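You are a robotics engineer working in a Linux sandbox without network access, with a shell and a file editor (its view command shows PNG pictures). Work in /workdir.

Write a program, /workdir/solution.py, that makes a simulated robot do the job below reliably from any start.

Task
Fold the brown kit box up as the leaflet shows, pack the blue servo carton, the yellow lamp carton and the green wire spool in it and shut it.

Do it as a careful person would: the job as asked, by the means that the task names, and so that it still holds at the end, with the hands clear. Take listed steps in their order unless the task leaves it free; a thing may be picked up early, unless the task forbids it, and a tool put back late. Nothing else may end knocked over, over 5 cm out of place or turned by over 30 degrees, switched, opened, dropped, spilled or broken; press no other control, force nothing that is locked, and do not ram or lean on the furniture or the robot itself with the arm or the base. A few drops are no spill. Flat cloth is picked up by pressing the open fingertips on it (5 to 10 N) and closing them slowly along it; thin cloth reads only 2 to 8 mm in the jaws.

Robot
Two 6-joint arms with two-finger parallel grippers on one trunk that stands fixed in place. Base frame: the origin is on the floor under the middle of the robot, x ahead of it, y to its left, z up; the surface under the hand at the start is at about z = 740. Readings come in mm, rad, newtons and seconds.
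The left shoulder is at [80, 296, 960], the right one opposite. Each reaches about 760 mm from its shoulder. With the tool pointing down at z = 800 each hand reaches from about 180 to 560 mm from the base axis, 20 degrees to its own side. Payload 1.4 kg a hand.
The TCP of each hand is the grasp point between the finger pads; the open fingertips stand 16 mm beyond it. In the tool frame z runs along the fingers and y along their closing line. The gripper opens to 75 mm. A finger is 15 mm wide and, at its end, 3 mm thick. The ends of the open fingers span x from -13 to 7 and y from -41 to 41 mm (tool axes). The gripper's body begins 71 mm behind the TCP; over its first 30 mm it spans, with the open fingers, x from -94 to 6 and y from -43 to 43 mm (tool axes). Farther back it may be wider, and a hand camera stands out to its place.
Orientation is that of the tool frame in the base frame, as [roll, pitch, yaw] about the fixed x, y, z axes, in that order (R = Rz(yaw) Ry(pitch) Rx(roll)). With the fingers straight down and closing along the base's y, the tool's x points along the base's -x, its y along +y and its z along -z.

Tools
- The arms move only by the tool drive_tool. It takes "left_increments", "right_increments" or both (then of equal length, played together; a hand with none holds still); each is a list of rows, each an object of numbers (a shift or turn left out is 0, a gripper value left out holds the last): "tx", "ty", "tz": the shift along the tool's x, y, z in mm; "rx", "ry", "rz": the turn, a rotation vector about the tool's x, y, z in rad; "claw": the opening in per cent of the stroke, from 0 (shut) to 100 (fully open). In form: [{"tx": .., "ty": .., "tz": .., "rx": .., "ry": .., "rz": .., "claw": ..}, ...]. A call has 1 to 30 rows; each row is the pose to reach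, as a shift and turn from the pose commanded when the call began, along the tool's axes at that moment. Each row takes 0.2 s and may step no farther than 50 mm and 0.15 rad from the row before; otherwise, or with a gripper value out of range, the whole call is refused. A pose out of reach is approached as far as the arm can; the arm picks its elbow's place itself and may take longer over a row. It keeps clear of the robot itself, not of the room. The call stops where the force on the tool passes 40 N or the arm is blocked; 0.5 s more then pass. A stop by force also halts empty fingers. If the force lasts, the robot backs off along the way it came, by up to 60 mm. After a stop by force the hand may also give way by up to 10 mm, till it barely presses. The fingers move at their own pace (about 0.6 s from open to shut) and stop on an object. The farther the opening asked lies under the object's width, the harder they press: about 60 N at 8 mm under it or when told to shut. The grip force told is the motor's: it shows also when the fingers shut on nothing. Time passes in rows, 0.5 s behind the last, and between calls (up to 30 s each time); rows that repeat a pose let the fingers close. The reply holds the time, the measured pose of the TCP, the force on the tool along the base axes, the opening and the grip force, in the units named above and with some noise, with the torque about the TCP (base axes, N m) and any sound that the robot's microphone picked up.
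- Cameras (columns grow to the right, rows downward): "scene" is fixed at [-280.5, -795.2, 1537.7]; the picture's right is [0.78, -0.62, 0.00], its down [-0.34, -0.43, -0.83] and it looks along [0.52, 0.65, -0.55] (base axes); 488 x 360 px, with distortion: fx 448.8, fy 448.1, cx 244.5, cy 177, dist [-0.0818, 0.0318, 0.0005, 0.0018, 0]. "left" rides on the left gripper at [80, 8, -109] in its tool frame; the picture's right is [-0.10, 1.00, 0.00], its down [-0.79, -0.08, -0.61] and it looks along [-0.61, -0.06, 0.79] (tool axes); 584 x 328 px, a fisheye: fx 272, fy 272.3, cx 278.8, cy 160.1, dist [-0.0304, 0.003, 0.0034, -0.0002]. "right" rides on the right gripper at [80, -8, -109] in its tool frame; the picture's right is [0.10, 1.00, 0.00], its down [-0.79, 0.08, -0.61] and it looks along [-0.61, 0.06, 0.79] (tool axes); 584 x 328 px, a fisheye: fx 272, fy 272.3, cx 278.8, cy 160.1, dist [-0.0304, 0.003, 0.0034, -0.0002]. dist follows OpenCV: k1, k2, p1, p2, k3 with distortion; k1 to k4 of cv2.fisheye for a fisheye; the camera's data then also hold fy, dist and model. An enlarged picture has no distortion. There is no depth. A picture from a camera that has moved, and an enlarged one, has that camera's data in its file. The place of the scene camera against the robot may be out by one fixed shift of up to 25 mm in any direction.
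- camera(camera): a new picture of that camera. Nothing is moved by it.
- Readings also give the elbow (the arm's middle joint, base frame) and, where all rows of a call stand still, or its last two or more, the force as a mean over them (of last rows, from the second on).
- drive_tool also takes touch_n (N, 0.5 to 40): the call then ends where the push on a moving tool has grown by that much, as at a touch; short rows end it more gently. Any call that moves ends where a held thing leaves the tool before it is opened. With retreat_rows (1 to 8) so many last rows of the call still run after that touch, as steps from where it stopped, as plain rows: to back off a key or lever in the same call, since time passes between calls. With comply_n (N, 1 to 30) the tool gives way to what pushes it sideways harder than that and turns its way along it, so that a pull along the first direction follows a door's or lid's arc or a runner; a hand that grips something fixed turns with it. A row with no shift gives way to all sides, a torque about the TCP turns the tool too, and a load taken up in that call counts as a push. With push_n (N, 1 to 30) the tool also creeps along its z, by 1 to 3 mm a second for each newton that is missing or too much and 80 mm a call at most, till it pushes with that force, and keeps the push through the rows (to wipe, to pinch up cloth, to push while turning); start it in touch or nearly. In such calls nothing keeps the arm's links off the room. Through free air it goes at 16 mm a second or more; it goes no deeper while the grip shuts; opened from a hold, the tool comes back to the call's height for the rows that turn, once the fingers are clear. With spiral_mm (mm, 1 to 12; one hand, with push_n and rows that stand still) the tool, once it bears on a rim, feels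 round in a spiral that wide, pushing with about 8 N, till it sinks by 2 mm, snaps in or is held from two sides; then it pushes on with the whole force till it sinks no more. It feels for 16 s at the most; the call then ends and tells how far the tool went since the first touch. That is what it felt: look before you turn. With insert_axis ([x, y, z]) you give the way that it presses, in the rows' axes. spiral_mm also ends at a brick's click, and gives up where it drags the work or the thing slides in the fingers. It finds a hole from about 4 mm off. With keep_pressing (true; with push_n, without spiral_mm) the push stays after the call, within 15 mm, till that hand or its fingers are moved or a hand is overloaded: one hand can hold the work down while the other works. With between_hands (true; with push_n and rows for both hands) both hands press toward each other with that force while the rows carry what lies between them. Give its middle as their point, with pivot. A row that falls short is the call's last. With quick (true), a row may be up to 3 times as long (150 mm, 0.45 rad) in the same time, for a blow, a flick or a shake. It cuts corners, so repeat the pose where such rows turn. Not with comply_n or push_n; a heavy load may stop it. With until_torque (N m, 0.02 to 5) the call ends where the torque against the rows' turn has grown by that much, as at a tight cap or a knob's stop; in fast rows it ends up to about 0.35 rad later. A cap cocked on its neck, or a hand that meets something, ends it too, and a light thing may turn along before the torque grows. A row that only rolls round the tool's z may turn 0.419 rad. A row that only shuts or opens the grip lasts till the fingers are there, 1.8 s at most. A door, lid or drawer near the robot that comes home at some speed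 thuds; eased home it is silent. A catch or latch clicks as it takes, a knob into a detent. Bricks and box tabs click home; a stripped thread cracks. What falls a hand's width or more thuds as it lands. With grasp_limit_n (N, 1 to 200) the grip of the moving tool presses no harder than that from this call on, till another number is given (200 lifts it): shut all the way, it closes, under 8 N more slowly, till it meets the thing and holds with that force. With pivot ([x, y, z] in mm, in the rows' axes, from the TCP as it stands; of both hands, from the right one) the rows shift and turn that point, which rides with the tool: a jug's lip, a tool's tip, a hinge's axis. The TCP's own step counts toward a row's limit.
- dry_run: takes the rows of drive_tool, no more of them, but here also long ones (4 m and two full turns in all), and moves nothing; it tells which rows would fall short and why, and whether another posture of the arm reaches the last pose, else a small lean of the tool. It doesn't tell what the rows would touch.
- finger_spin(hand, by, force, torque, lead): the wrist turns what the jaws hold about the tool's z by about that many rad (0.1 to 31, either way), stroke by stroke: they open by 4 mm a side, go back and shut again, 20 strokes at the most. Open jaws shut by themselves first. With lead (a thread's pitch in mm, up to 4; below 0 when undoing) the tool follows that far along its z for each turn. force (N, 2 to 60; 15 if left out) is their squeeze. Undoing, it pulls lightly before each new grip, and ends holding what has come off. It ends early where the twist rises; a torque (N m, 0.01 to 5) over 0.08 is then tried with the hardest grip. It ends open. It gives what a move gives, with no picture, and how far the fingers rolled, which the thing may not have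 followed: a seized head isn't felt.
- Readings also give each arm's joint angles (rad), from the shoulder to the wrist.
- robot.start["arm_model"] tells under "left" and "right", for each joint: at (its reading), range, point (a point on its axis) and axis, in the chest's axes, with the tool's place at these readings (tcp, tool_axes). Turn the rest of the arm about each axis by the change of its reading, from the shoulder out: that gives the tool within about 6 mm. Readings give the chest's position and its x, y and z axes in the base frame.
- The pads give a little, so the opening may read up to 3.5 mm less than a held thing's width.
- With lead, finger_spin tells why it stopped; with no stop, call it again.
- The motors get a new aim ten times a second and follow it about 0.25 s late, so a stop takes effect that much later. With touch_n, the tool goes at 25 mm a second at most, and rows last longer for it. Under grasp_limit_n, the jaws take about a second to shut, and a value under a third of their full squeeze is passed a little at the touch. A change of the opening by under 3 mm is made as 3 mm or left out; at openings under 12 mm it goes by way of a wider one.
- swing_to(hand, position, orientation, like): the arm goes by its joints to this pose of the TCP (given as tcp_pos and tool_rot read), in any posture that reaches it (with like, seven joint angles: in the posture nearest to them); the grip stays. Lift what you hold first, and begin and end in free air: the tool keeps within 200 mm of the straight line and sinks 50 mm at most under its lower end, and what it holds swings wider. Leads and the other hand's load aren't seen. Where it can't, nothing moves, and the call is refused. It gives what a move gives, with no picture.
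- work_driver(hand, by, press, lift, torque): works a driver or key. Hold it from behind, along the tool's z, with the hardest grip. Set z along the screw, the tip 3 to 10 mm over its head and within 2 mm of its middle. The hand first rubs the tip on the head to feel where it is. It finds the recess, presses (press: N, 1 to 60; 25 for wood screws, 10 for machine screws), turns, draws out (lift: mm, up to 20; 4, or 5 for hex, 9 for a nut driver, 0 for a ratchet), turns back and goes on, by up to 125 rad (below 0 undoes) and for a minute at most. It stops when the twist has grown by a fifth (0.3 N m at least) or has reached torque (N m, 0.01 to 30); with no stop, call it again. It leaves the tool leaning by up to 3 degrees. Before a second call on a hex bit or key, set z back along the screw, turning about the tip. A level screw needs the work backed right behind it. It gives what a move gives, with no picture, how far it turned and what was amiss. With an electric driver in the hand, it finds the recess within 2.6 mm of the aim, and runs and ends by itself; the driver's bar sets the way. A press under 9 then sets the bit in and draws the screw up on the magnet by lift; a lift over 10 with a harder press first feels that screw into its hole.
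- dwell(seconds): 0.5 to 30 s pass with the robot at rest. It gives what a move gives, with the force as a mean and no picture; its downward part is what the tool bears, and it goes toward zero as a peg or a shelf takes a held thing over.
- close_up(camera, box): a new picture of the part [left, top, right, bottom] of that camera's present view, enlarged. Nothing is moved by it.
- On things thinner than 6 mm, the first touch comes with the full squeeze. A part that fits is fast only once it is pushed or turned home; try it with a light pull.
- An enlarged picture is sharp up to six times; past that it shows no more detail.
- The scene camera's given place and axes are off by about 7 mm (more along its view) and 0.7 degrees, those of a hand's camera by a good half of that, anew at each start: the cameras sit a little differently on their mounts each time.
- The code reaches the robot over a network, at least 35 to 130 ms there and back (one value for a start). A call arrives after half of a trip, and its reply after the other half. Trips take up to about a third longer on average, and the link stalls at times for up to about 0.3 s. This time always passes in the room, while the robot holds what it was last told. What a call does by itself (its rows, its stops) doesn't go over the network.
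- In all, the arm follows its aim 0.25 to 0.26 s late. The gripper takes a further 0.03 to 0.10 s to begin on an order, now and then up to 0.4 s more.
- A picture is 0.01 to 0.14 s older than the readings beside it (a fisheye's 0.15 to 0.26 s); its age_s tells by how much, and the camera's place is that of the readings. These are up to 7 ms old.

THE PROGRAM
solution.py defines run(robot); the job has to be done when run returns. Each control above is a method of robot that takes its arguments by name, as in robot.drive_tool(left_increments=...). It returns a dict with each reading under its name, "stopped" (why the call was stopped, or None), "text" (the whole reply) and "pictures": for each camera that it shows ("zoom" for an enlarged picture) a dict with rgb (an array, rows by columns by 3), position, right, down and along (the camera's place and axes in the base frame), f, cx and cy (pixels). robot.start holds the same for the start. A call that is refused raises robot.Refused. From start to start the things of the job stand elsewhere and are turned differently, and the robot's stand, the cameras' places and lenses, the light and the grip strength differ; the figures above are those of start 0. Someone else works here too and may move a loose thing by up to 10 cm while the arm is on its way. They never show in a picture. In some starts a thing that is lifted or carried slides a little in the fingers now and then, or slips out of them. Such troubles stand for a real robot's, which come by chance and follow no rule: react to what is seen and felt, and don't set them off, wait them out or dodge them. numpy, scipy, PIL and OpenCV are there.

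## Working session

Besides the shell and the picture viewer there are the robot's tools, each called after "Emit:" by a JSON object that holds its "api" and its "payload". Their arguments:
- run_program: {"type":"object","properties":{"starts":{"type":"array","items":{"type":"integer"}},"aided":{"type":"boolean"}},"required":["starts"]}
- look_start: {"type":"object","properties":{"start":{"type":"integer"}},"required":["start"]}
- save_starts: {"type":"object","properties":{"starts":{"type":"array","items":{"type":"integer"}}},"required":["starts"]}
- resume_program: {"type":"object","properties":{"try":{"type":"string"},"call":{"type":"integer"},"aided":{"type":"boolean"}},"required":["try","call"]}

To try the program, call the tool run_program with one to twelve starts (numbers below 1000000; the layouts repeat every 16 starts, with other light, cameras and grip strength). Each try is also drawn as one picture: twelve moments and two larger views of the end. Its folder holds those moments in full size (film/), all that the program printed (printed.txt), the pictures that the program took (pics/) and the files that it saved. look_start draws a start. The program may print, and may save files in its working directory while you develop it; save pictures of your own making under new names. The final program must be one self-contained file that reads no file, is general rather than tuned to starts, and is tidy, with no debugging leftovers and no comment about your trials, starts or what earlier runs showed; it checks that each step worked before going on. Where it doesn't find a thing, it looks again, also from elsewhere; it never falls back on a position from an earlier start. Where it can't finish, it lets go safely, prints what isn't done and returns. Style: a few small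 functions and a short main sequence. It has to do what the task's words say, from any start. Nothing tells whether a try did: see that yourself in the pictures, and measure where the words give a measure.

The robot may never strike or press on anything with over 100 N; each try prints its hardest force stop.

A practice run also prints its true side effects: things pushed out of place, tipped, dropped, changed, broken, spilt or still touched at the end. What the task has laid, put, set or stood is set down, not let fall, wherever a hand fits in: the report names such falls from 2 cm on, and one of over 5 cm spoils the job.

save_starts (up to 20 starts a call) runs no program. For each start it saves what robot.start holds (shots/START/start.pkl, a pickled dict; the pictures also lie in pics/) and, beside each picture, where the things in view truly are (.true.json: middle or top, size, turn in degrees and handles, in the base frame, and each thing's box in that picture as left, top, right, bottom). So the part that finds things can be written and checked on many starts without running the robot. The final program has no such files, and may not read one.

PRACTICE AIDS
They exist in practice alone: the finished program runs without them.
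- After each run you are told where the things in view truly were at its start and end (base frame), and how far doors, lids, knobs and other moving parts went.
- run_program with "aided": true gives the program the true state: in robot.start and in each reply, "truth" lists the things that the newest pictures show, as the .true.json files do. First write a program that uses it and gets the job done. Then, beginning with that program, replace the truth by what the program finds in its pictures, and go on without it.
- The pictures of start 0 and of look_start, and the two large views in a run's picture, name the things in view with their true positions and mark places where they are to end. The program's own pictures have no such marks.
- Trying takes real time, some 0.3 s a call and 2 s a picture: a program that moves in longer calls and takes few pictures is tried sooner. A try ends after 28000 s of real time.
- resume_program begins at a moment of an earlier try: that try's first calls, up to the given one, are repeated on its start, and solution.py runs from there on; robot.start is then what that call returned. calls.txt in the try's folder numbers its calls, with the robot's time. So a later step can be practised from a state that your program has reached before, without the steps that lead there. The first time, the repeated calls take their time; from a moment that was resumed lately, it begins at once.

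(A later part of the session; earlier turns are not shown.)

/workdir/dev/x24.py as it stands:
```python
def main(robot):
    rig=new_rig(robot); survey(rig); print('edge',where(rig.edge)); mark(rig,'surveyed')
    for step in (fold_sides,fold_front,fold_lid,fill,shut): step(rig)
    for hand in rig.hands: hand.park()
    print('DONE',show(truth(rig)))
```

```bash
cd /workdir/dev; head -20 ps.log; for d in ../runs/068_*; do echo "$d $(grep -E '^(MARK|TROUBLE|DONE)' $d/dev.txt | sed -E 's/MARK ([a-z]+) ([0-9]+).*/\1@\2/' | tr '\n' ';' | cut -c1-600)"; done
```

```text
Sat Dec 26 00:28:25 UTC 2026
%CPU     TIME CMD
068_start0 068_start1 068_start10 068_start11 068_start12 068_start15 068_start2 068_start3 068_start5 068_start7 068_start8 068_start9 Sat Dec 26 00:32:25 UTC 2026
%CPU     TIME CMD
068_start0 068_start1 068_start10 068_start11 068_start12 068_start15 068_start2 068_start3 068_start5 068_start7 068_start8 068_start9 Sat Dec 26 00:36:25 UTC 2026
%CPU     TIME CMD
../runs/068_start0 surveyed@95;sides@351;pried@724;front@878;raised@992;wings@1209;TROUBLE packing the yellow lamp carton;end@1369;
../runs/068_start1 surveyed@94;sides@388;pried@785;TROUBLE the card does not give way;TROUBLE the box is not where it was;pried@922;front@1009;raised@1108;wings@1408;TROUBLE packing the green wire spool;end@1669;
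../runs/068_start10 surveyed@98;sides@313;pried@716;front@857;raised@958;wings@1269;TROUBLE packing the yellow lamp carton;end@1415;
../runs/068_start11 surveyed@99;sides@399;pried@789;pried@887;TROUBLE folding the left back ear;pried@1272;front@1415;raised@1515;wings@1800;TROUBLE packing the green wire spool;end@1997;
../runs/068_start12 surveyed@93;sides@411;pried@854;TROUBLE the card does not give way;TROUBLE the box is not where it was;TROUBLE the box is not where it was;pried@1095;pried@1256;front@1355;TROUBLE a hand was stopped;TROUBLE the box cannot be made out;end@1496;
../runs/068_start15 surveyed@99;sides@362;pried@720;front@810;raised@928;wings@1213;TROUBLE packing the blue servo carton;end@1324;
../runs/068_start2 surveyed@95;sides@409;pried@812;TROUBLE the work is out of reach;pried@1057;pried@1138;TROUBLE the holding hand came down on something;pried@1225;front@1314;raised@1414;wings@1709;packed@1860;DONE fw89 wt89 iw90 bw88 l95 lf85 rs90 rfe90 rbe89 rlw88 ls90 lfe90 lbe89 llw88;end@1939;
../runs/068_start3 surveyed@97;sides@339;pried@787;TROUBLE the card does not give way;TROUBLE the box is not where it was;TROUBLE the work is out of reach;TROUBLE the work is out of reach;TROUBLE the work is out of reach;TROUBLE folding the right front ear (the work is out of reach);TROUBLE the work is out of reach;TROUBLE the work is out of reach;TROUBLE the work is out of reach;TROUBLE the work is out of reach;TROUBLE folding the right front ear (the work is out of reach);TROUBLE the work is out of reach;TROUBLE the work is out of reach;TROUBLE the work is out of reach;TROUBLE the work is out of reach;TROUBLE 
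../runs/068_start5 surveyed@93;TROUBLE a hand was stopped;TROUBLE a hand was stopped;TROUBLE a hand was stopped;sides@444;pried@836;front@993;raised@1092;wings@1388;packed@1506;TROUBLE the card does not give way;TROUBLE the box cannot be made out;end@1806;
../runs/068_start7 surveyed@107;sides@366;pried@725;front@817;raised@919;wings@1181;TROUBLE packing the green wire spool;end@1368;
../runs/068_start8 surveyed@92;sides@366;pried@861;front@1010;raised@1106;wings@1460;packed@1571;TROUBLE the box cannot be made out;DONE fw89 wt88 iw91 bw88 l94 lf86 rs90 rfe90 rbe90 rlw88 ls90 lfe90 lbe90 llw88;end@1698;
../runs/068_start9 surveyed@93;TROUBLE the work is out of reach;TROUBLE the work is out of reach;sides@512;TROUBLE no free way for the right hand;pried@947;TROUBLE the card does not give way;TROUBLE the box is not where it was;pried@1039;TROUBLE the card does not give way;TROUBLE the work is out of reach;TROUBLE the work is out of reach;pried@1282;pried@1479;front@1642;raised@1747;wings@2034;TROUBLE packing the yellow lamp carton;end@2192;
```

```bash
cd /workdir/dev; wc -l p*.py x_common.py x24.py; cat p8_pack.py; cat p9_main.py
```

```text
   191 p1_geom.py
   107 p2_cam.py
    78 p3_box.py
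   243 p4_hand.py
   345 p5_see.py
   187 p5_survey.py
   499 p6_fold.py
   107 p7_lid.py
   117 p8_pack.py
    99 p9_main.py
    71 x_common.py
     5 x24.py
  2049 total


# ---------------------------------------------------------------- the items

SLOTS = {"blue servo carton": (-42, 40, 0), "yellow lamp carton": (38, 38, 0), "green wire spool": (0, -26, 0)}


def footprint(name):
    length, width, _ = ITEMS[name]
    return coloured_rims(name) * (1 / 0.83 if "spool" in name else 1, 1 / 0.83 if "spool" in name else 1, 1)


def leeway(rig, name, poses):
    """How far an item at these poses keeps from the box's walls and from where its wings and its flap come down."""
    x, y, _ = np.moveaxis(apply(inv(rig.box.pose) @ poses, footprint(name)), -1, 0)
    return np.minimum(83 - abs(x), np.minimum(y + 66, 77 - y)).min(-1)


def packed(rig, name):
    return name in ITEMS and leeway(rig, name, rig.things[name].pose) > 0


def look_for(hand, name):
    """Find an item from where the hand is, or else from elsewhere; True if the hand could stay."""
    rig, views = hand.rig, [hand.view()]
    log_view(hand, views[0], None)
    note_item(rig, name, seek(rig, name, lambda views: find_item(rig, name, views[-1:]), views))
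    return len(views) == 1


def grasps(rig, name):
    """Tool poses in an item's frame as the open jaws come to it and once they have squared it up, the turn that it makes, and the cost."""
    carton = "carton" in name
    skew, tilt, lean = rig.random.uniform(-1, 1, (3, 6000)) * [[32 if carton else 180], [46], [14 if carton else 6]]
    middle = frame(np.outer(10 + abs(tilt) / 15 + abs(lean) / 3, Z))
    square = frame(rotation=rot(Y, tilt) @ rot(Z, rig.random.choice((0, 180), len(tilt))) @ DOWN) @ frame((1, 0, -10))
    return middle @ frame(rotation=rot(Z, skew) @ rot(X, lean)) @ square, middle @ square, skew, abs(tilt) / 60 + abs(lean) / 25 + carton * abs(skew) / 40


def best_transfer(hand, name, spots, judge):
    """The merit, the grasp and the poses along the table by which a hand best takes an item to one of the spots."""
    rig, start, width = hand.rig, hand.rig.things[name].pose, ITEMS[name][1]
    taken, held, skew, cost = grasps(rig, name)
    picks = [Stage(rig.box, frame(height * Z) @ start @ taken, min(width + 26, 72)) for height in (70, 0)]
    found, ease = hand.shortlist(picks, [name, "table", "base"], cost)
    if not len(found):
        return -np.inf, hand, None, None
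    k = rig.random.integers(len(found), size=len(spots))
    n, turn = found[k], rig.random.uniform(-150, 150, len(spots))
    first = np.c_[np.tile(start[:2, 3], (len(n), 1)), yaw_of(start) + skew[n]]
    way = level(*np.moveaxis(np.linspace(first, np.c_[spots, first[:, 2] + turn], 7), -1, 0), start[2, 3])
    others = [block for other, block in rig.things.items() if other in ITEMS and other != name]
    crowded = (12 - distances(others, apply(way[-1], footprint(name))).min((-1, -2))).clip(0)
    cost = judge(way[-1]) + cost[n] + 1 - ease[k] + abs(turn) / 500 + np.where(crowded < 7, crowded / 10, np.inf)
    n, way, cost = n[cost < np.inf], way[:, cost < np.inf], cost[cost < np.inf]
    stages = [Stage(rig.box, frame(62 * Z) @ poses @ held[n], width) for poses in way] + [Stage(rig.box, way[-1] @ held[n], width + 14)]
    found, ease = hand.shortlist(stages, [name, "table", "base"], cost)
    return (ease[0] - cost[found[0]], hand, taken[n[found[0]]], way[:, found[0]] @ held[n[found[0]]]) if len(found) else (-np.inf, hand, None, None)


def transfer(rig, name, spots, judge):
    """Pick an item up, carry it low and set it down at one of the spots; the judge gives their cost. False if no hand can."""
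    merit, hand, grasp, way = max((best_transfer(hand, name, spots, judge) for hand in rig.hands), key=lambda option: option[0])
    print('TRANSFER', name, round(merit, 2), hand.side, grasp is not None and (grasp[:3, 2].round(2).tolist(), where(way[-1])))
    if grasp is None:
        return False
    planned, width = rig.things[name].pose, ITEMS[name][1]
    hand.other.park()
    hand.travel(frame(70 * Z) @ planned @ grasp, 75)
    stayed, seen = look_for(hand, name), rig.things[name].pose
    shift, turn = (seen - planned)[:3, 3], ((yaw_of(seen) - yaw_of(planned) + 90) % 180 - 90) * ("carton" in name)
    if not stayed or norm(shift) > 15 or abs(turn) > 12:
        return True
    grasp = frame(shift) @ planned @ level(0, 0, turn) @ grasp
    hand.drive(hand.plan(frame(40 * Z) @ grasp, min(width + 26, 72)) + hand.plan(grasp, step=10))
    hand.drive(linger(hand.plan(grasp, 0), 7), 20)
    trace(hand, f'grasped {TRUE.get(name)}')
    lifts = np.where(minimum_filter1d(hand.clearance(frame(28 * Z) @ way, width, rig.box, [name, "table"]), 3) > 40, 28, 62)
    if abs(hand.opening() - width) > 7 or not hand.move(frame(lifts[0] * Z) @ grasp, *frame(np.outer(lifts, Z)) @ way, grip=20):
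        hand.let_go()
        look_for(hand, name)
        return True
    hand.drive(hand.plan(frame(12 * Z) @ way[-1]) + linger(hand.plan(way[-1], step=5), 1), 20)
    trace(hand, f'set {TRUE.get(name)}')
    note_item(rig, name, level(*way[-1, :2, 3], yaw_of(way[-1] @ inv(way[0]) @ planned), planned[2, 3]))
    hand.drive(linger(hand.plan(way[-1], width + 14), 2) + hand.plan(frame(75 * Z) @ way[-1]) + hand.plan(hand.goal, 75))
    look_for(hand, name)
    return True


def set_on_table(rig, name, cost_of):
    """Set an item down on a free spot of the table."""
    def judge(poses):
        points = poses[:, :3, 3]
        blocks = [block for other, block in {**rig.things, **rig.box.blocks()}.items() if other not in (name, "table")]
        free = np.minimum(distances(blocks, points + 10 * Z).min(-1), rig.inland(points) + 15)
        return np.where(free > 65, cost_of(points[:, :2]) + (100 - free).clip(0) / 100, np.inf)

    if not transfer(rig, name, rig.random.uniform((220, -450), (650, 450), (6000, 2)), judge):
        raise Trouble(f"the {name} is out of reach")


def put_aside(rig, name, station):
    set_on_table(rig, name, lambda spots: (380 - np.minimum(norm(spots - station[:2], axis=1), norm(spots - rig.box.pose[:2, 3], axis=1))).clip(0) / 100)


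def pack(rig, name):
    """Put an item into its corner of the box; one that lies badly for that is first fetched to the hand in front of the box."""
    def judge(poses):
        room, later = leeway(rig, name, poses), [slot for other, slot in slots.items() if other != name and not packed(rig, other)]
        spare = distances([Block(pose, *rig.things[name][1:]) for pose in poses], np.array([*later, 1e4 * X]))
        return np.where(room > 6, (12 - room).clip(0) / 15 + (46 - spare).clip(0).sum(0) / 8, np.inf)

    slots = {item: apply(rig.box.pose, slot) for item, slot in SLOTS.items()}
    packer = min((hand.chain.base for hand in rig.hands), key=lambda base: base @ rig.box.pose[:2, 1])
    if not transfer(rig, name, slots[name][:2] + rig.random.normal(0, 17, (6000, 2)), judge):
        set_on_table(rig, name, lambda spots: abs(norm(spots - packer, axis=1) - 380) / 100)


# ---------------------------------------------------------------- the job

EARS = ("left back ear", "right front ear", "right back ear", "left front ear")


def until(rig, goal, done, move, tries):
    """Repeat a move till the goal is seen to be reached; after a trouble, let go and look at the box afresh."""
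    troubles = 0
    for _ in range(tries):
        if done():
            return
        try:
            move()
        except (Trouble, rig.robot.Refused) as trouble:
            troubles += 1
            print('TROUBLE', trouble)
            if troubles > 3:
                raise Trouble(f"{goal} ({trouble})") from trouble
            for hand in rig.hands:
                hand.let_go()
            rig.doubt = {name: max(doubt, 8) for name, doubt in rig.doubt.items()}
            inspect(rig.hands[troubles % 2])
    if not done():
        raise Trouble(goal)


def fold(rig, name, least, move, *how, tries=5):
    """Repeat a move till a crease stays folded by the least angle."""
    until(rig, f"folding the {name}", lambda: rig.box.angles[name] >= least, lambda: move(rig, *how), tries)


def folded(rig, names):
    return sum(rig.box.angles[name] for name in names)


def raise_side(rig, name, demands):
    """The next move for a side. While the box cannot be slid, prying goes on till the pinch meets ever lower demands."""
    angle, movable = rig.box.angles[name], max(rig.box.angles[side] for side in SIDES) > 45
    if angle > 45:
        push_side(rig, name, 147)
    elif angle > RAISED and (movable or ease_of_turning(rig, name) > next(demands, -9)):
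        turn_up(rig, name)
    else:
        pry(rig, name)


def fold_sides(rig):
    for name in sorted(SIDES, key=lambda name: -ease_of_turning(rig, name)):
        fold(rig, name, 80, raise_side, name, iter((-0.3, -0.6, -1)), tries=18)
    mark(rig, 'sides')


def fold_ears(rig):
    for name in EARS:
        fold(rig, name, 85, push_ear, name)


def fold_front(rig):
    def attempt():
        fold_ears(rig)
        until(rig, "lifting the inner wall", lambda: folded(rig, FRONT) > 23, lambda: pry(rig, "inner wall"), 8)
        fold_ears(rig)
        for name in SIDES:
            fold(rig, name, 82, push_side, name, 95)
        mark(rig, 'pried')
        roll_front(rig)
        if rig.locked:
            seat_front(rig)

    until(rig, "locking the front wall", lambda: rig.locked and rig.clicks, attempt, 6)
    mark(rig, 'front')


def fold_lid(rig):
    until(rig, "lifting the lid flap", lambda: folded(rig, BACK) > 26, lambda: pry(rig, "lid flap"), 8)
    fold(rig, "back wall", 33, raise_lid)
    mark(rig, 'raised')
    for name in WINGS:
        fold(rig, name, 78, twist, name, 154)
    fold(rig, "lid flap", 45, twist, "lid flap", 108)
    mark(rig, 'wings')


def fill(rig):
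    arrange(rig, lowering(), tucking(), STATIONS["lid"])
    for name in ITEMS:
        until(rig, f"packing the {name}", lambda: packed(rig, name), lambda: pack(rig, name), 7)
    mark(rig, 'packed')


def shut(rig):
    def attempt():
        if not shut_lid(rig):
            for name in WINGS:
                twist(rig, name, 158)

    until(rig, "shutting the lid", lambda: rig.box.angles["lid"] > 84, attempt, 5)
```

```bash
cd /workdir/dev; cat p1_geom.py p3_box.py x_common.py x24.py
```

```text
from copy import copy
from functools import cached_property
from typing import Callable, NamedTuple

import cv2
import numpy as np
from numpy.linalg import inv, norm
from scipy.ndimage import map_coordinates, minimum_filter1d
from scipy.spatial.transform import Rotation

TABLE_Z = 740.0
X, Y, Z = np.eye(3)
CROSS = np.swapaxes(np.cross(np.eye(3)[:, None], np.eye(3)), 1, 2)


# ---------------------------------------------------------------- rigid frames

def frame(position=(0, 0, 0), rotation=np.eye(3)):
    """One pose, or an array of poses."""
    T = np.zeros(np.broadcast_shapes(np.shape(position)[:-1], np.shape(rotation)[:-2]) + (4, 4))
    T[..., :3, :3], T[..., :3, 3], T[..., 3, 3] = rotation, position, 1
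    return T


def rot(axis, degrees):
    angle = np.radians(degrees)[..., None, None]
    K = (CROSS @ unit(axis)[..., None, :, None])[..., 0]
    return np.eye(3) + np.sin(angle) * K + (1 - np.cos(angle)) * K @ K


def unit(v):
    return np.asarray(v, float) / (norm(v, axis=-1, keepdims=True) + 1e-12)


def dot(a, b):
    return (a * b).sum(-1)


def exp6(v):
    return frame(v[:3], Rotation.from_rotvec(v[3:6]).as_matrix())


def log6(T):
    return np.r_[T[:3, 3], Rotation.from_matrix(T[:3, :3]).as_rotvec()]


def apply(T, points):
    """One point or an array of them, carried by one pose or by each of many."""
    shift = T[..., :3, 3] if T.ndim == 2 or np.ndim(points) == 1 else T[..., None, :3, 3]
    return np.asarray(points, float) @ np.swapaxes(T[..., :3, :3], -1, -2) + shift


def grid(*values):
    """All combinations, as one array for each list of values."""
    return [a.ravel() for a in np.meshgrid(*values, indexing="ij")]


def level(x, y, yaw, z=0.0):
    """Poses that are shifted and turned about the vertical."""
    return frame(np.stack(np.broadcast_arrays(x, y, z), -1), rot(Z, yaw))


def yaw_of(T):
    return np.degrees(np.arctan2(T[..., 1, 0], T[..., 0, 0]))


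class Block(NamedTuple):
    """A cuboid: its frame, and two opposite corners in it."""
    pose: np.ndarray
    low: tuple
    high: tuple


def distances(blocks, points):
    """From points (..., 3) to each of the blocks."""
    poses, low, high = map(np.array, zip(*blocks))
    T = inv(poses)
    local = (points @ T[:, :3, :3].reshape(-1, 3).T).reshape(*points.shape[:-1], len(T), 3) + T[:, :3, 3]
    outside = local - np.clip(local, low, high)
    return np.sqrt(np.einsum("...k,...k", outside, outside))


# ---------------------------------------------------------------- kinematics

class Chain:
    """Forward and inverse kinematics of one arm, from the robot's own arm model."""

    JOINTS = [0, 1, 3, 4, 5, 6]
    FINGER_BALLS, UPPER_BALLS = 10, 3
    MASSES = (0.0, 1.5, 1.0, 0.5, 0.4, 0.7)

    def __init__(self, start, side):
        model = start["arm_model"][side]
        chest = frame(start["chest position"], np.transpose(start["chest axes"]))
        self.at = np.array(model["at"])[self.JOINTS]
        self.low, self.high = np.array(model["range"])[self.JOINTS].T
        self.points = apply(chest, model["point"])[self.JOINTS]
        self.axes = unit(model["axis"])[self.JOINTS] @ chest[:3, :3].T
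        self.tool = chest @ frame(model["tcp"], Rotation.from_matrix(np.transpose(model["tool_axes"])).as_matrix())
        self.sign, self.offsets, self.stand = np.sign(self.axes[0, 2]), np.zeros(6), np.eye(4)
        tool, p, _ = self.joints(np.array([0, 0, 0, 0, np.pi / 2, 0]))
        self.base = p[0, :2]
        self.shoulder = np.array([p[1, 0] - p[0, 0], p[1, 2]])
        self.upper, self.lower, self.link = norm(p[2] - p[1]), norm(p[3] - p[2]), p[4, 2] - p[3, 2]
        self.bend = np.arctan2(p[3, 0] - p[2, 0], p[3, 2] - p[2, 2])
        self.wrist = apply(inv(tool), p[3] + self.link * Z)

    def correct(self, offsets, shift, lean):
        """Give the joints offsets and the stand a lean, such that the tool lies by this shift from where it read at the start."""
        self.offsets, self.stand = offsets, np.eye(4)
        self.stand = frame(self.tool[:3, 3] + shift, rot(Y, lean)) @ frame(-self.pose(self.at)[:3, 3])

    def joints(self, q):
        """Tool pose, and a point on each joint's axis with the axis' direction, for joint angles (..., 6)."""
        turns = rot(self.axes, np.degrees(q + self.offsets - self.at))
        T = frame(self.points - (turns @ self.points[..., None])[..., 0], turns)
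        for k in range(6):
            T[..., k, :, :] = (T[..., k - 1, :, :] if k else self.stand) @ T[..., k, :, :]
        points, axes = ((T[..., :3, :3] @ v[..., None])[..., 0] for v in (self.points, self.axes))
        return T[..., 5, :, :] @ self.tool, points + T[..., :3, 3], axes

    def pose(self, q):
        return self.joints(q)[0]

    def sweep(self, start, end):
        """Tool poses from one set of joint angles to another, a row apart."""
        rate = [self.jacobian(start + k * (end - start)) @ (end - start) for k in (0, 0.5, 1)]
        count = int(max(max(norm(v[:3]) / 35, norm(v[3:]) / 0.112) for v in rate)) + 1
        return self.pose(np.linspace(start, end, count + 1)[1:])

    def jacobian(self, q):
        T, points, axes = self.joints(q)
        return np.c_[np.cross(axes, T[:3, 3] - points), axes].T

    def gravity(self, q):
        """Rough torque of the links' weight on each joint, in N m."""
        T, points, axes = self.joints(q)
        ends = np.vstack([points[1:], apply(T, (-44, 0, -60))])
        moments = np.cross((points + ends)[None] / 2 - points[:, None], -Z) * np.array(self.MASSES)[:, None]
        return 0.0098 * np.triu(np.einsum("jmk,jk->jm", moments, axes)).sum(1)

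    def solve(self, T):
        """Joint angles for tool poses (..., 4, 4) and the room left to the nearest limit, in rad."""
        T = inv(self.stand) @ T
        w = apply(T, self.wrist)
        heading = np.arctan2(w[..., 1] - self.base[1], w[..., 0] - self.base[0])
        c, s = np.cos(heading), np.sin(heading)
        x, z = (np.stack([c * T[..., 0, k] + s * T[..., 1, k], c * T[..., 1, k] - s * T[..., 0, k], T[..., 2, k]], -1)
                for k in (0, 2))
        pitch = np.arctan2(z[..., 0], z[..., 2]) % (2 * np.pi)
        x0 = np.stack([np.cos(pitch), 0 * pitch, -np.sin(pitch)], -1)
        roll = np.arctan2((x * np.cross(z, x0)).sum(-1), (x * x0).sum(-1))
        r = norm(w[..., :2] - self.base, axis=-1) - self.shoulder[0] - self.link * np.sin(pitch)
        h = w[..., 2] - self.shoulder[1] - self.link * np.cos(pitch)
        cosine = (r * r + h * h - self.upper ** 2 - self.lower ** 2) / (2 * self.upper * self.lower)
        knee = np.arccos(np.clip(cosine, -1, 1))
        lift = np.arctan2(r, h) - np.arctan2(self.lower * np.sin(knee), self.upper + self.lower * np.cos(knee))
        elbow = knee - self.bend
        q = np.stack([self.sign * heading, lift, elbow, pitch - lift - elbow,
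                      np.pi / 2 - self.sign * np.arcsin(np.clip(z[..., 1], -1, 1)), self.sign * roll], -1) - self.offsets
        room = np.minimum(q - self.low, self.high - q).min(-1)
        return q, np.minimum(room, np.where(cosine < 1, (knee - 0.25) / 2, 0.875 - cosine))

    def balls(self, T, opening):
        """Balls (x, y, z, radius) that cover the hand, the wrist and the forearm at tool poses (..., 4, 4)."""
        half = opening / 2
        finger = np.array([(-1, half + 1.5, 11, 6), (-6, half + 3, -3, 11), (-8, half + 6, -25, 15), (-20, half + 4, -13, 9), (-28, half + 7, -33, 13)])
        body = [*[(x, y, -57, 17) for x in (-9, -33, -57, -80) for y in (-half - 14, half + 14)],
                *[(x, y, -78, 20) for x in (-12, -44, -79) for y in (-30, 30)], (-80, 0, -102, 18),
                *[(-44, 0, z, 32) for z in (-105, -140, -175)],
                *[(x, 0, -124, 13) for x in (5, 30, 55)], (90, -8 * self.sign, -122, 36)]
        hand = np.vstack([finger, finger * (1, -1, 1, 1), body])
        q = self.solve(T)[0] + self.offsets
        heading, lift, pitch = self.sign * q[..., :1], q[..., 1:2], q[..., 1:4].sum(-1, keepdims=True)
        out = np.cos(heading) * X + np.sin(heading) * Y
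        link, across = np.sin(pitch) * out + np.cos(pitch) * Z, np.sin(pitch) * Z - np.cos(pitch) * out
        wrist = apply(inv(self.stand), apply(T, self.wrist))
        knuckle = wrist - self.link * link
        shoulder = np.r_[self.base, self.shoulder[1]] + self.shoulder[0] * out
        elbow = shoulder + self.upper * (np.sin(lift) * out + np.cos(lift) * Z)
        arm = [wrist + 70 * across, knuckle + 25 * link + 55 * across, *np.linspace(knuckle, elbow, 6), *np.linspace(elbow, shoulder, 6)[1:4]]
        centres = np.concatenate([apply(T, hand[:, :3]), apply(self.stand, np.stack(arm, -2))], -2)
        radii = np.r_[hand[:, 3], 42, 35, [47] * 9]
        return np.concatenate([centres, np.broadcast_to(radii[:, None], centres.shape[:-1] + (1,))], -1)


def gap(a, b):
    """Least distance between two sets of balls."""
    p, q = a[..., :3], np.swapaxes(b[..., :3], -1, -2)
    squares = (p * p).sum(-1, keepdims=True) + (q * q).sum(-2, keepdims=True) - 2 * p @ q
    return (np.sqrt(abs(squares)) - a[..., :, None, 3] - b[..., None, :, 3]).min((-1, -2))


# ---------------------------------------------------------------- the box

CARD = 3.0


def strip(*half):
    """A panel that is symmetric about the blank's long axis, from its right half."""
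    return [*half, *[(-x, y) for x, y in half[::-1]]]


# Name: parent, a point on the crease, the way from the crease into the flat panel, outline. The box frame lies
# under the middle of the base, with x toward the right side and y toward the lid.
PANELS = {
    "base": (None, (0, 0), (1, 0), strip((91.5, -81.5), (91.5, 81.5))),
    "front wall": ("base", (0, -81.5), (0, -1), strip((92.2, -129.5), (92.2, -81.5))),
    "wall top": ("front wall", (0, -129.5), (0, -1), strip((88.6, -136.4), (89, -129.5))),
    "inner wall": ("wall top", (0, -136.4), (0, -1),
                   strip((33, -182.1), (35, -185.2), (65, -185.2), (67, -182.1), (85.9, -182.1), (88.6, -136.4))),
    "back wall": ("base", (0, 81.5), (0, 1), strip((91.4, 81.5), (91.4, 130))),
    "lid": ("back wall", (0, 130), (0, 1), strip((87.4, 130), (87.4, 282.8))),
    "lid flap": ("lid", (0, 282.8), (0, 1), strip((82, 282.8), (70.4, 322.7))),
}
for word, s in (("right", 1), ("left", -1)):
    for name, parent, crease, way, outline in (
            ("side", "base", (91.5, 0), (1, 0), [(91.5, -78.4), (139.5, -78.4), (139.5, 78.4), (91.5, 78.4)]),
            ("front ear", word + " side", (116, -78.4), (0, -1),
             [(95.1, -137.8), (127.6, -137.8), (137.6, -117.7), (137.6, -78.4), (95.1, -78.4)]),
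            ("back ear", word + " side", (116, 78.4), (0, 1),
             [(94.8, 78.4), (137.5, 78.4), (137.5, 114.1), (127.4, 134.2), (94.8, 134.2)]),
            ("lid wing", "lid", (87.4, 220), (1, 0), [(87.4, 136.1), (95.3, 138.5), (103.7, 144.2), (112.4, 154.4), (120.4, 167.4),
                                                      (126.8, 180.8), (126.8, 260.8), (87.4, 276.2)])):
        PANELS[f"{word} {name}"] = (parent, (s * crease[0], crease[1]), (s * way[0], way[1]), [(s * x, y) for x, y in outline[::s]])


def crease_frame(name):
    """A panel's frame in the flat blank: x from its crease into it, y along the crease, z out of its inner face."""
    _, point, way, _ = PANELS[name]
    return frame((*point, CARD / 2), np.c_[(*way, 0), np.cross(Z, (*way, 0)), Z])


CREASES = list(PANELS)[1:]
JOINTS = {name: (inv(crease_frame(parent)) if parent else np.eye(4)) @ crease_frame(name) for name, (parent, *_) in PANELS.items()}
OUTLINES = {name: apply(inv(crease_frame(name)), [(x, y, CARD / 2) for x, y in PANELS[name][3]]) for name in PANELS}
BOUNDS = {name: (points.min(0) - CARD / 2 * Z, points.max(0) + CARD / 2 * Z) for name, points in OUTLINES.items()}


class Box:
    """Where the box stands and how far each crease is folded, in degrees."""

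    def __init__(self, pose, angles=None):
        self.pose, self.angles = pose, {**dict.fromkeys(PANELS, 0.0), **(angles or {})}

    def folded(self, angles):
        return Box(self.pose, {**self.angles, **angles})

    def at(self, pose):
        return Box(pose, self.angles)

    def changed(self, change):
        """The box shifted along its x and y, turned, and with each crease folded further."""
        return Box(self.pose @ level(*change[:3]),
                   {name: self.angles[name] + more for name, more in zip(CREASES, change[3:])})

    @cached_property
    def frames(self):
        frames, turns = {None: self.pose}, frame(rotation=rot(-Y, [self.angles[name] for name in PANELS]))
        for (name, (parent, *_)), turn in zip(PANELS.items(), turns):
            frames[name] = frames[parent] @ JOINTS[name] @ turn
        return {name: frames[name] for name in PANELS}

    def frame(self, name, angle=None):
        """A panel's frame in the base frame; with an angle, as if its own crease were folded that far."""
        return self.frames[name] if angle is None else self.frames[name] @ frame(rotation=rot(-Y, angle - self.angles[name]))

    def blocks(self):
        return {name: Block(pose, *BOUNDS[name]) for name, pose in self.frames.items()}

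import pickle, time, os
np.set_printoptions(precision=1,suppress=True,linewidth=200)
LOG=[]; TRUE={}; TRACE=[]
def truth(rig):
    r=rig.reply
    for t in r.get('truth',[]):
        n=t['name'][14:] or 'base'
        if t['name'].startswith('brown kit box') and n in PANELS:
            if 'moves' in t: TRUE[n]=t['now']
            if n=='base': TRUE['pose']=frame([t['centre'][0],t['centre'][1],740],rot(Z,t['yaw']))
        elif t['name'] in ITEMS and 'centre' in t: TRUE[t['name']]=(t['centre'],t['yaw'],t['tilt'])
    if 'pose' not in TRUE: return rig.box
    b=Box(TRUE['pose'],{k:v for k,v in TRUE.items() if k in PANELS})
    pts=[(apply(inv(b.pose)@b.frame(n),(BOUNDS[n][0]+BOUNDS[n][1])/2),t['centre']) for t in r.get('truth',[]) for n in [t['name'][14:]] if t['name'].startswith('brown kit box') and n in ('lid','lid flap','inner wall','front wall','back wall') and 'centre' in t]
    num=den=0
    for p,c in pts:
        d=apply(inv(b.pose),c); num+=p[0]*d[1]-p[1]*d[0]; den+=p[:2]@p[:2]
    b.pose=b.pose@frame(rotation=rot(Z,np.degrees(num/(den+100**2))))
    return b
SHORT={''.join(w[0] for w in k.split()):k for k in PANELS}
def show(b): return ' '.join(f'{s}{b.angles[k]:.0f}' for s,k in SHORT.items() if abs(b.angles[k])>2.5)
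def where(T): return '(%.0f,%.0f,%.0f)'%(*T[:2,3],yaw_of(T)%360)
def rig_axes(h): return h.rig.box.pose[:3,:3]
def differ(a,b,least=2.5): return ' '.join(f'{s}{a.angles[k]:.0f}' for s,k in SHORT.items() if abs(a.angles[k]-b.angles[k])>least)
def trace(h,tag):
    r=h.rig.reply
    if 'truth' in r: print('     .',tag,f"w{h.opening():.0f}"*(h.opening()>1),(r['stopped'] or '')[:30],differ(truth(h.rig),h.rig.box))
def log_view(hand,view,fit):
    rig=hand.rig; t=truth(rig); pic=dict(view.picture); pic['rgb']=cv2.imencode('.jpg',pic['rgb'],[1,97])[1]
    LOG.append(dict(side=hand.side,pic=pic,pose=hand.pose(),reading=hand.reading(),mount=hand.mount,grey=hand.grey,true=(t.pose,t.angles),prior=(rig.box.pose,rig.box.angles),doubt=dict(rig.doubt),clock=rig.reply['clock'],
        fit=fit and (fit.box.pose,fit.box.angles,fit.camera),balls=[h.chain.balls(h.pose(),h.opening()) for h in rig.hands]))
    bad=fit and fit.misses>1.5*fit.matches+4
    if fit: print(f'    see{len(LOG)-1} {hand.side[0]} t{rig.reply["clock"]:.0f} {sum(fit.matches)}/{sum(fit.misses)}',where(fit.box.pose),differ(fit.box,rig.box),'| true',where(t.pose),differ(t,fit.box,3.5),'| amiss'*any(bad),*[s for s,b in zip(SHORT,bad) if b])
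    else: print(f'    see{len(LOG)-1} nothing')
def save_state(rig,name='state.pkl'):
    d={k:v for k,v in rig.__dict__.items() if k not in('robot','hands','box','reply')}; d['things']={k:tuple(v) for k,v in rig.things.items()}
    pickle.dump(([{k:v for k,v in h.__dict__.items() if k not in('rig','chain','nominal')} for h in rig.hands],(rig.box.pose,rig.box.angles),[h.chain.__dict__ for h in rig.hands],d,TRUE),open(name,'wb'))
def mark(rig,tag):
    rig.ask('dwell',seconds=.55); save_state(rig,tag+'.pkl'); print('MARK',tag,round(rig.reply['clock'],1),where(rig.box.pose),show(rig.box))
def load_state(robot,path):
    ds,B,cs,d,T=pickle.load(open('/workdir/runs/'+path,'rb')); rig=Rig.__new__(Rig); rig.robot=robot; rig.hands=[]
    rig.reply=robot.dwell(seconds=.5)
    for e,c in zip(ds,cs):
        h=Hand.__new__(Hand); h.__dict__.update(e); h.rig=rig; h.chain=Chain.__new__(Chain); h.chain.__dict__.update(c); h.nominal=copy(h.chain); h.nominal.offsets=np.zeros(6); h.nominal.stand=np.eye(4); rig.hands.append(h)
    rig.locked={}; rig.__dict__.update(d); TRUE.update(T); rig.box=Box(*B); rig.things={k:Block(*v) for k,v in rig.things.items()}
    RIG[:]=[rig]; return rig
RIG=[]
def new_rig(robot):
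    RIG[:]=[Rig(robot)]; return RIG[0]
def run(robot):
    try: main(Spy(robot))
    except Trouble as e: print('TROUBLE',e)
    finally:
        pickle.dump(LOG,open('log.pkl','wb'))
        if RIG: mark(RIG[0],'end')
class Spy:
    """prints what the robot says beyond its readings"""
    def __init__(s,robot): s.r=robot; s.start=robot.start; s.Refused=robot.Refused
    def __getattr__(s,name):
        f=getattr(s.r,name)
        def g(**k):
            r=f(**k)
            if name in('drive_tool','swing_to'):
                odd=[l for l in r['text'].split('\n') if l.strip() and not l.startswith(('clock','left_','right_','chest','truth','stops so far')) and 'joints allow' not in l]
                if odd: print('  SAYS',r['clock'],' | '.join(odd)[:200])
            return r
        return g
_out=open('dev.txt','w',buffering=1) if '/workdir/dev' not in os.getcwd() else None
_print=print
def print(*a,**k): _print(*a,**k,file=_out)
def main(robot):
    rig=new_rig(robot); survey(rig); print('edge',where(rig.edge)); mark(rig,'surveyed')
    for step in (fold_sides,fold_front,fold_lid,fill,shut): step(rig)
    for hand in rig.hands: hand.park()
    print('DONE',show(truth(rig)))
```

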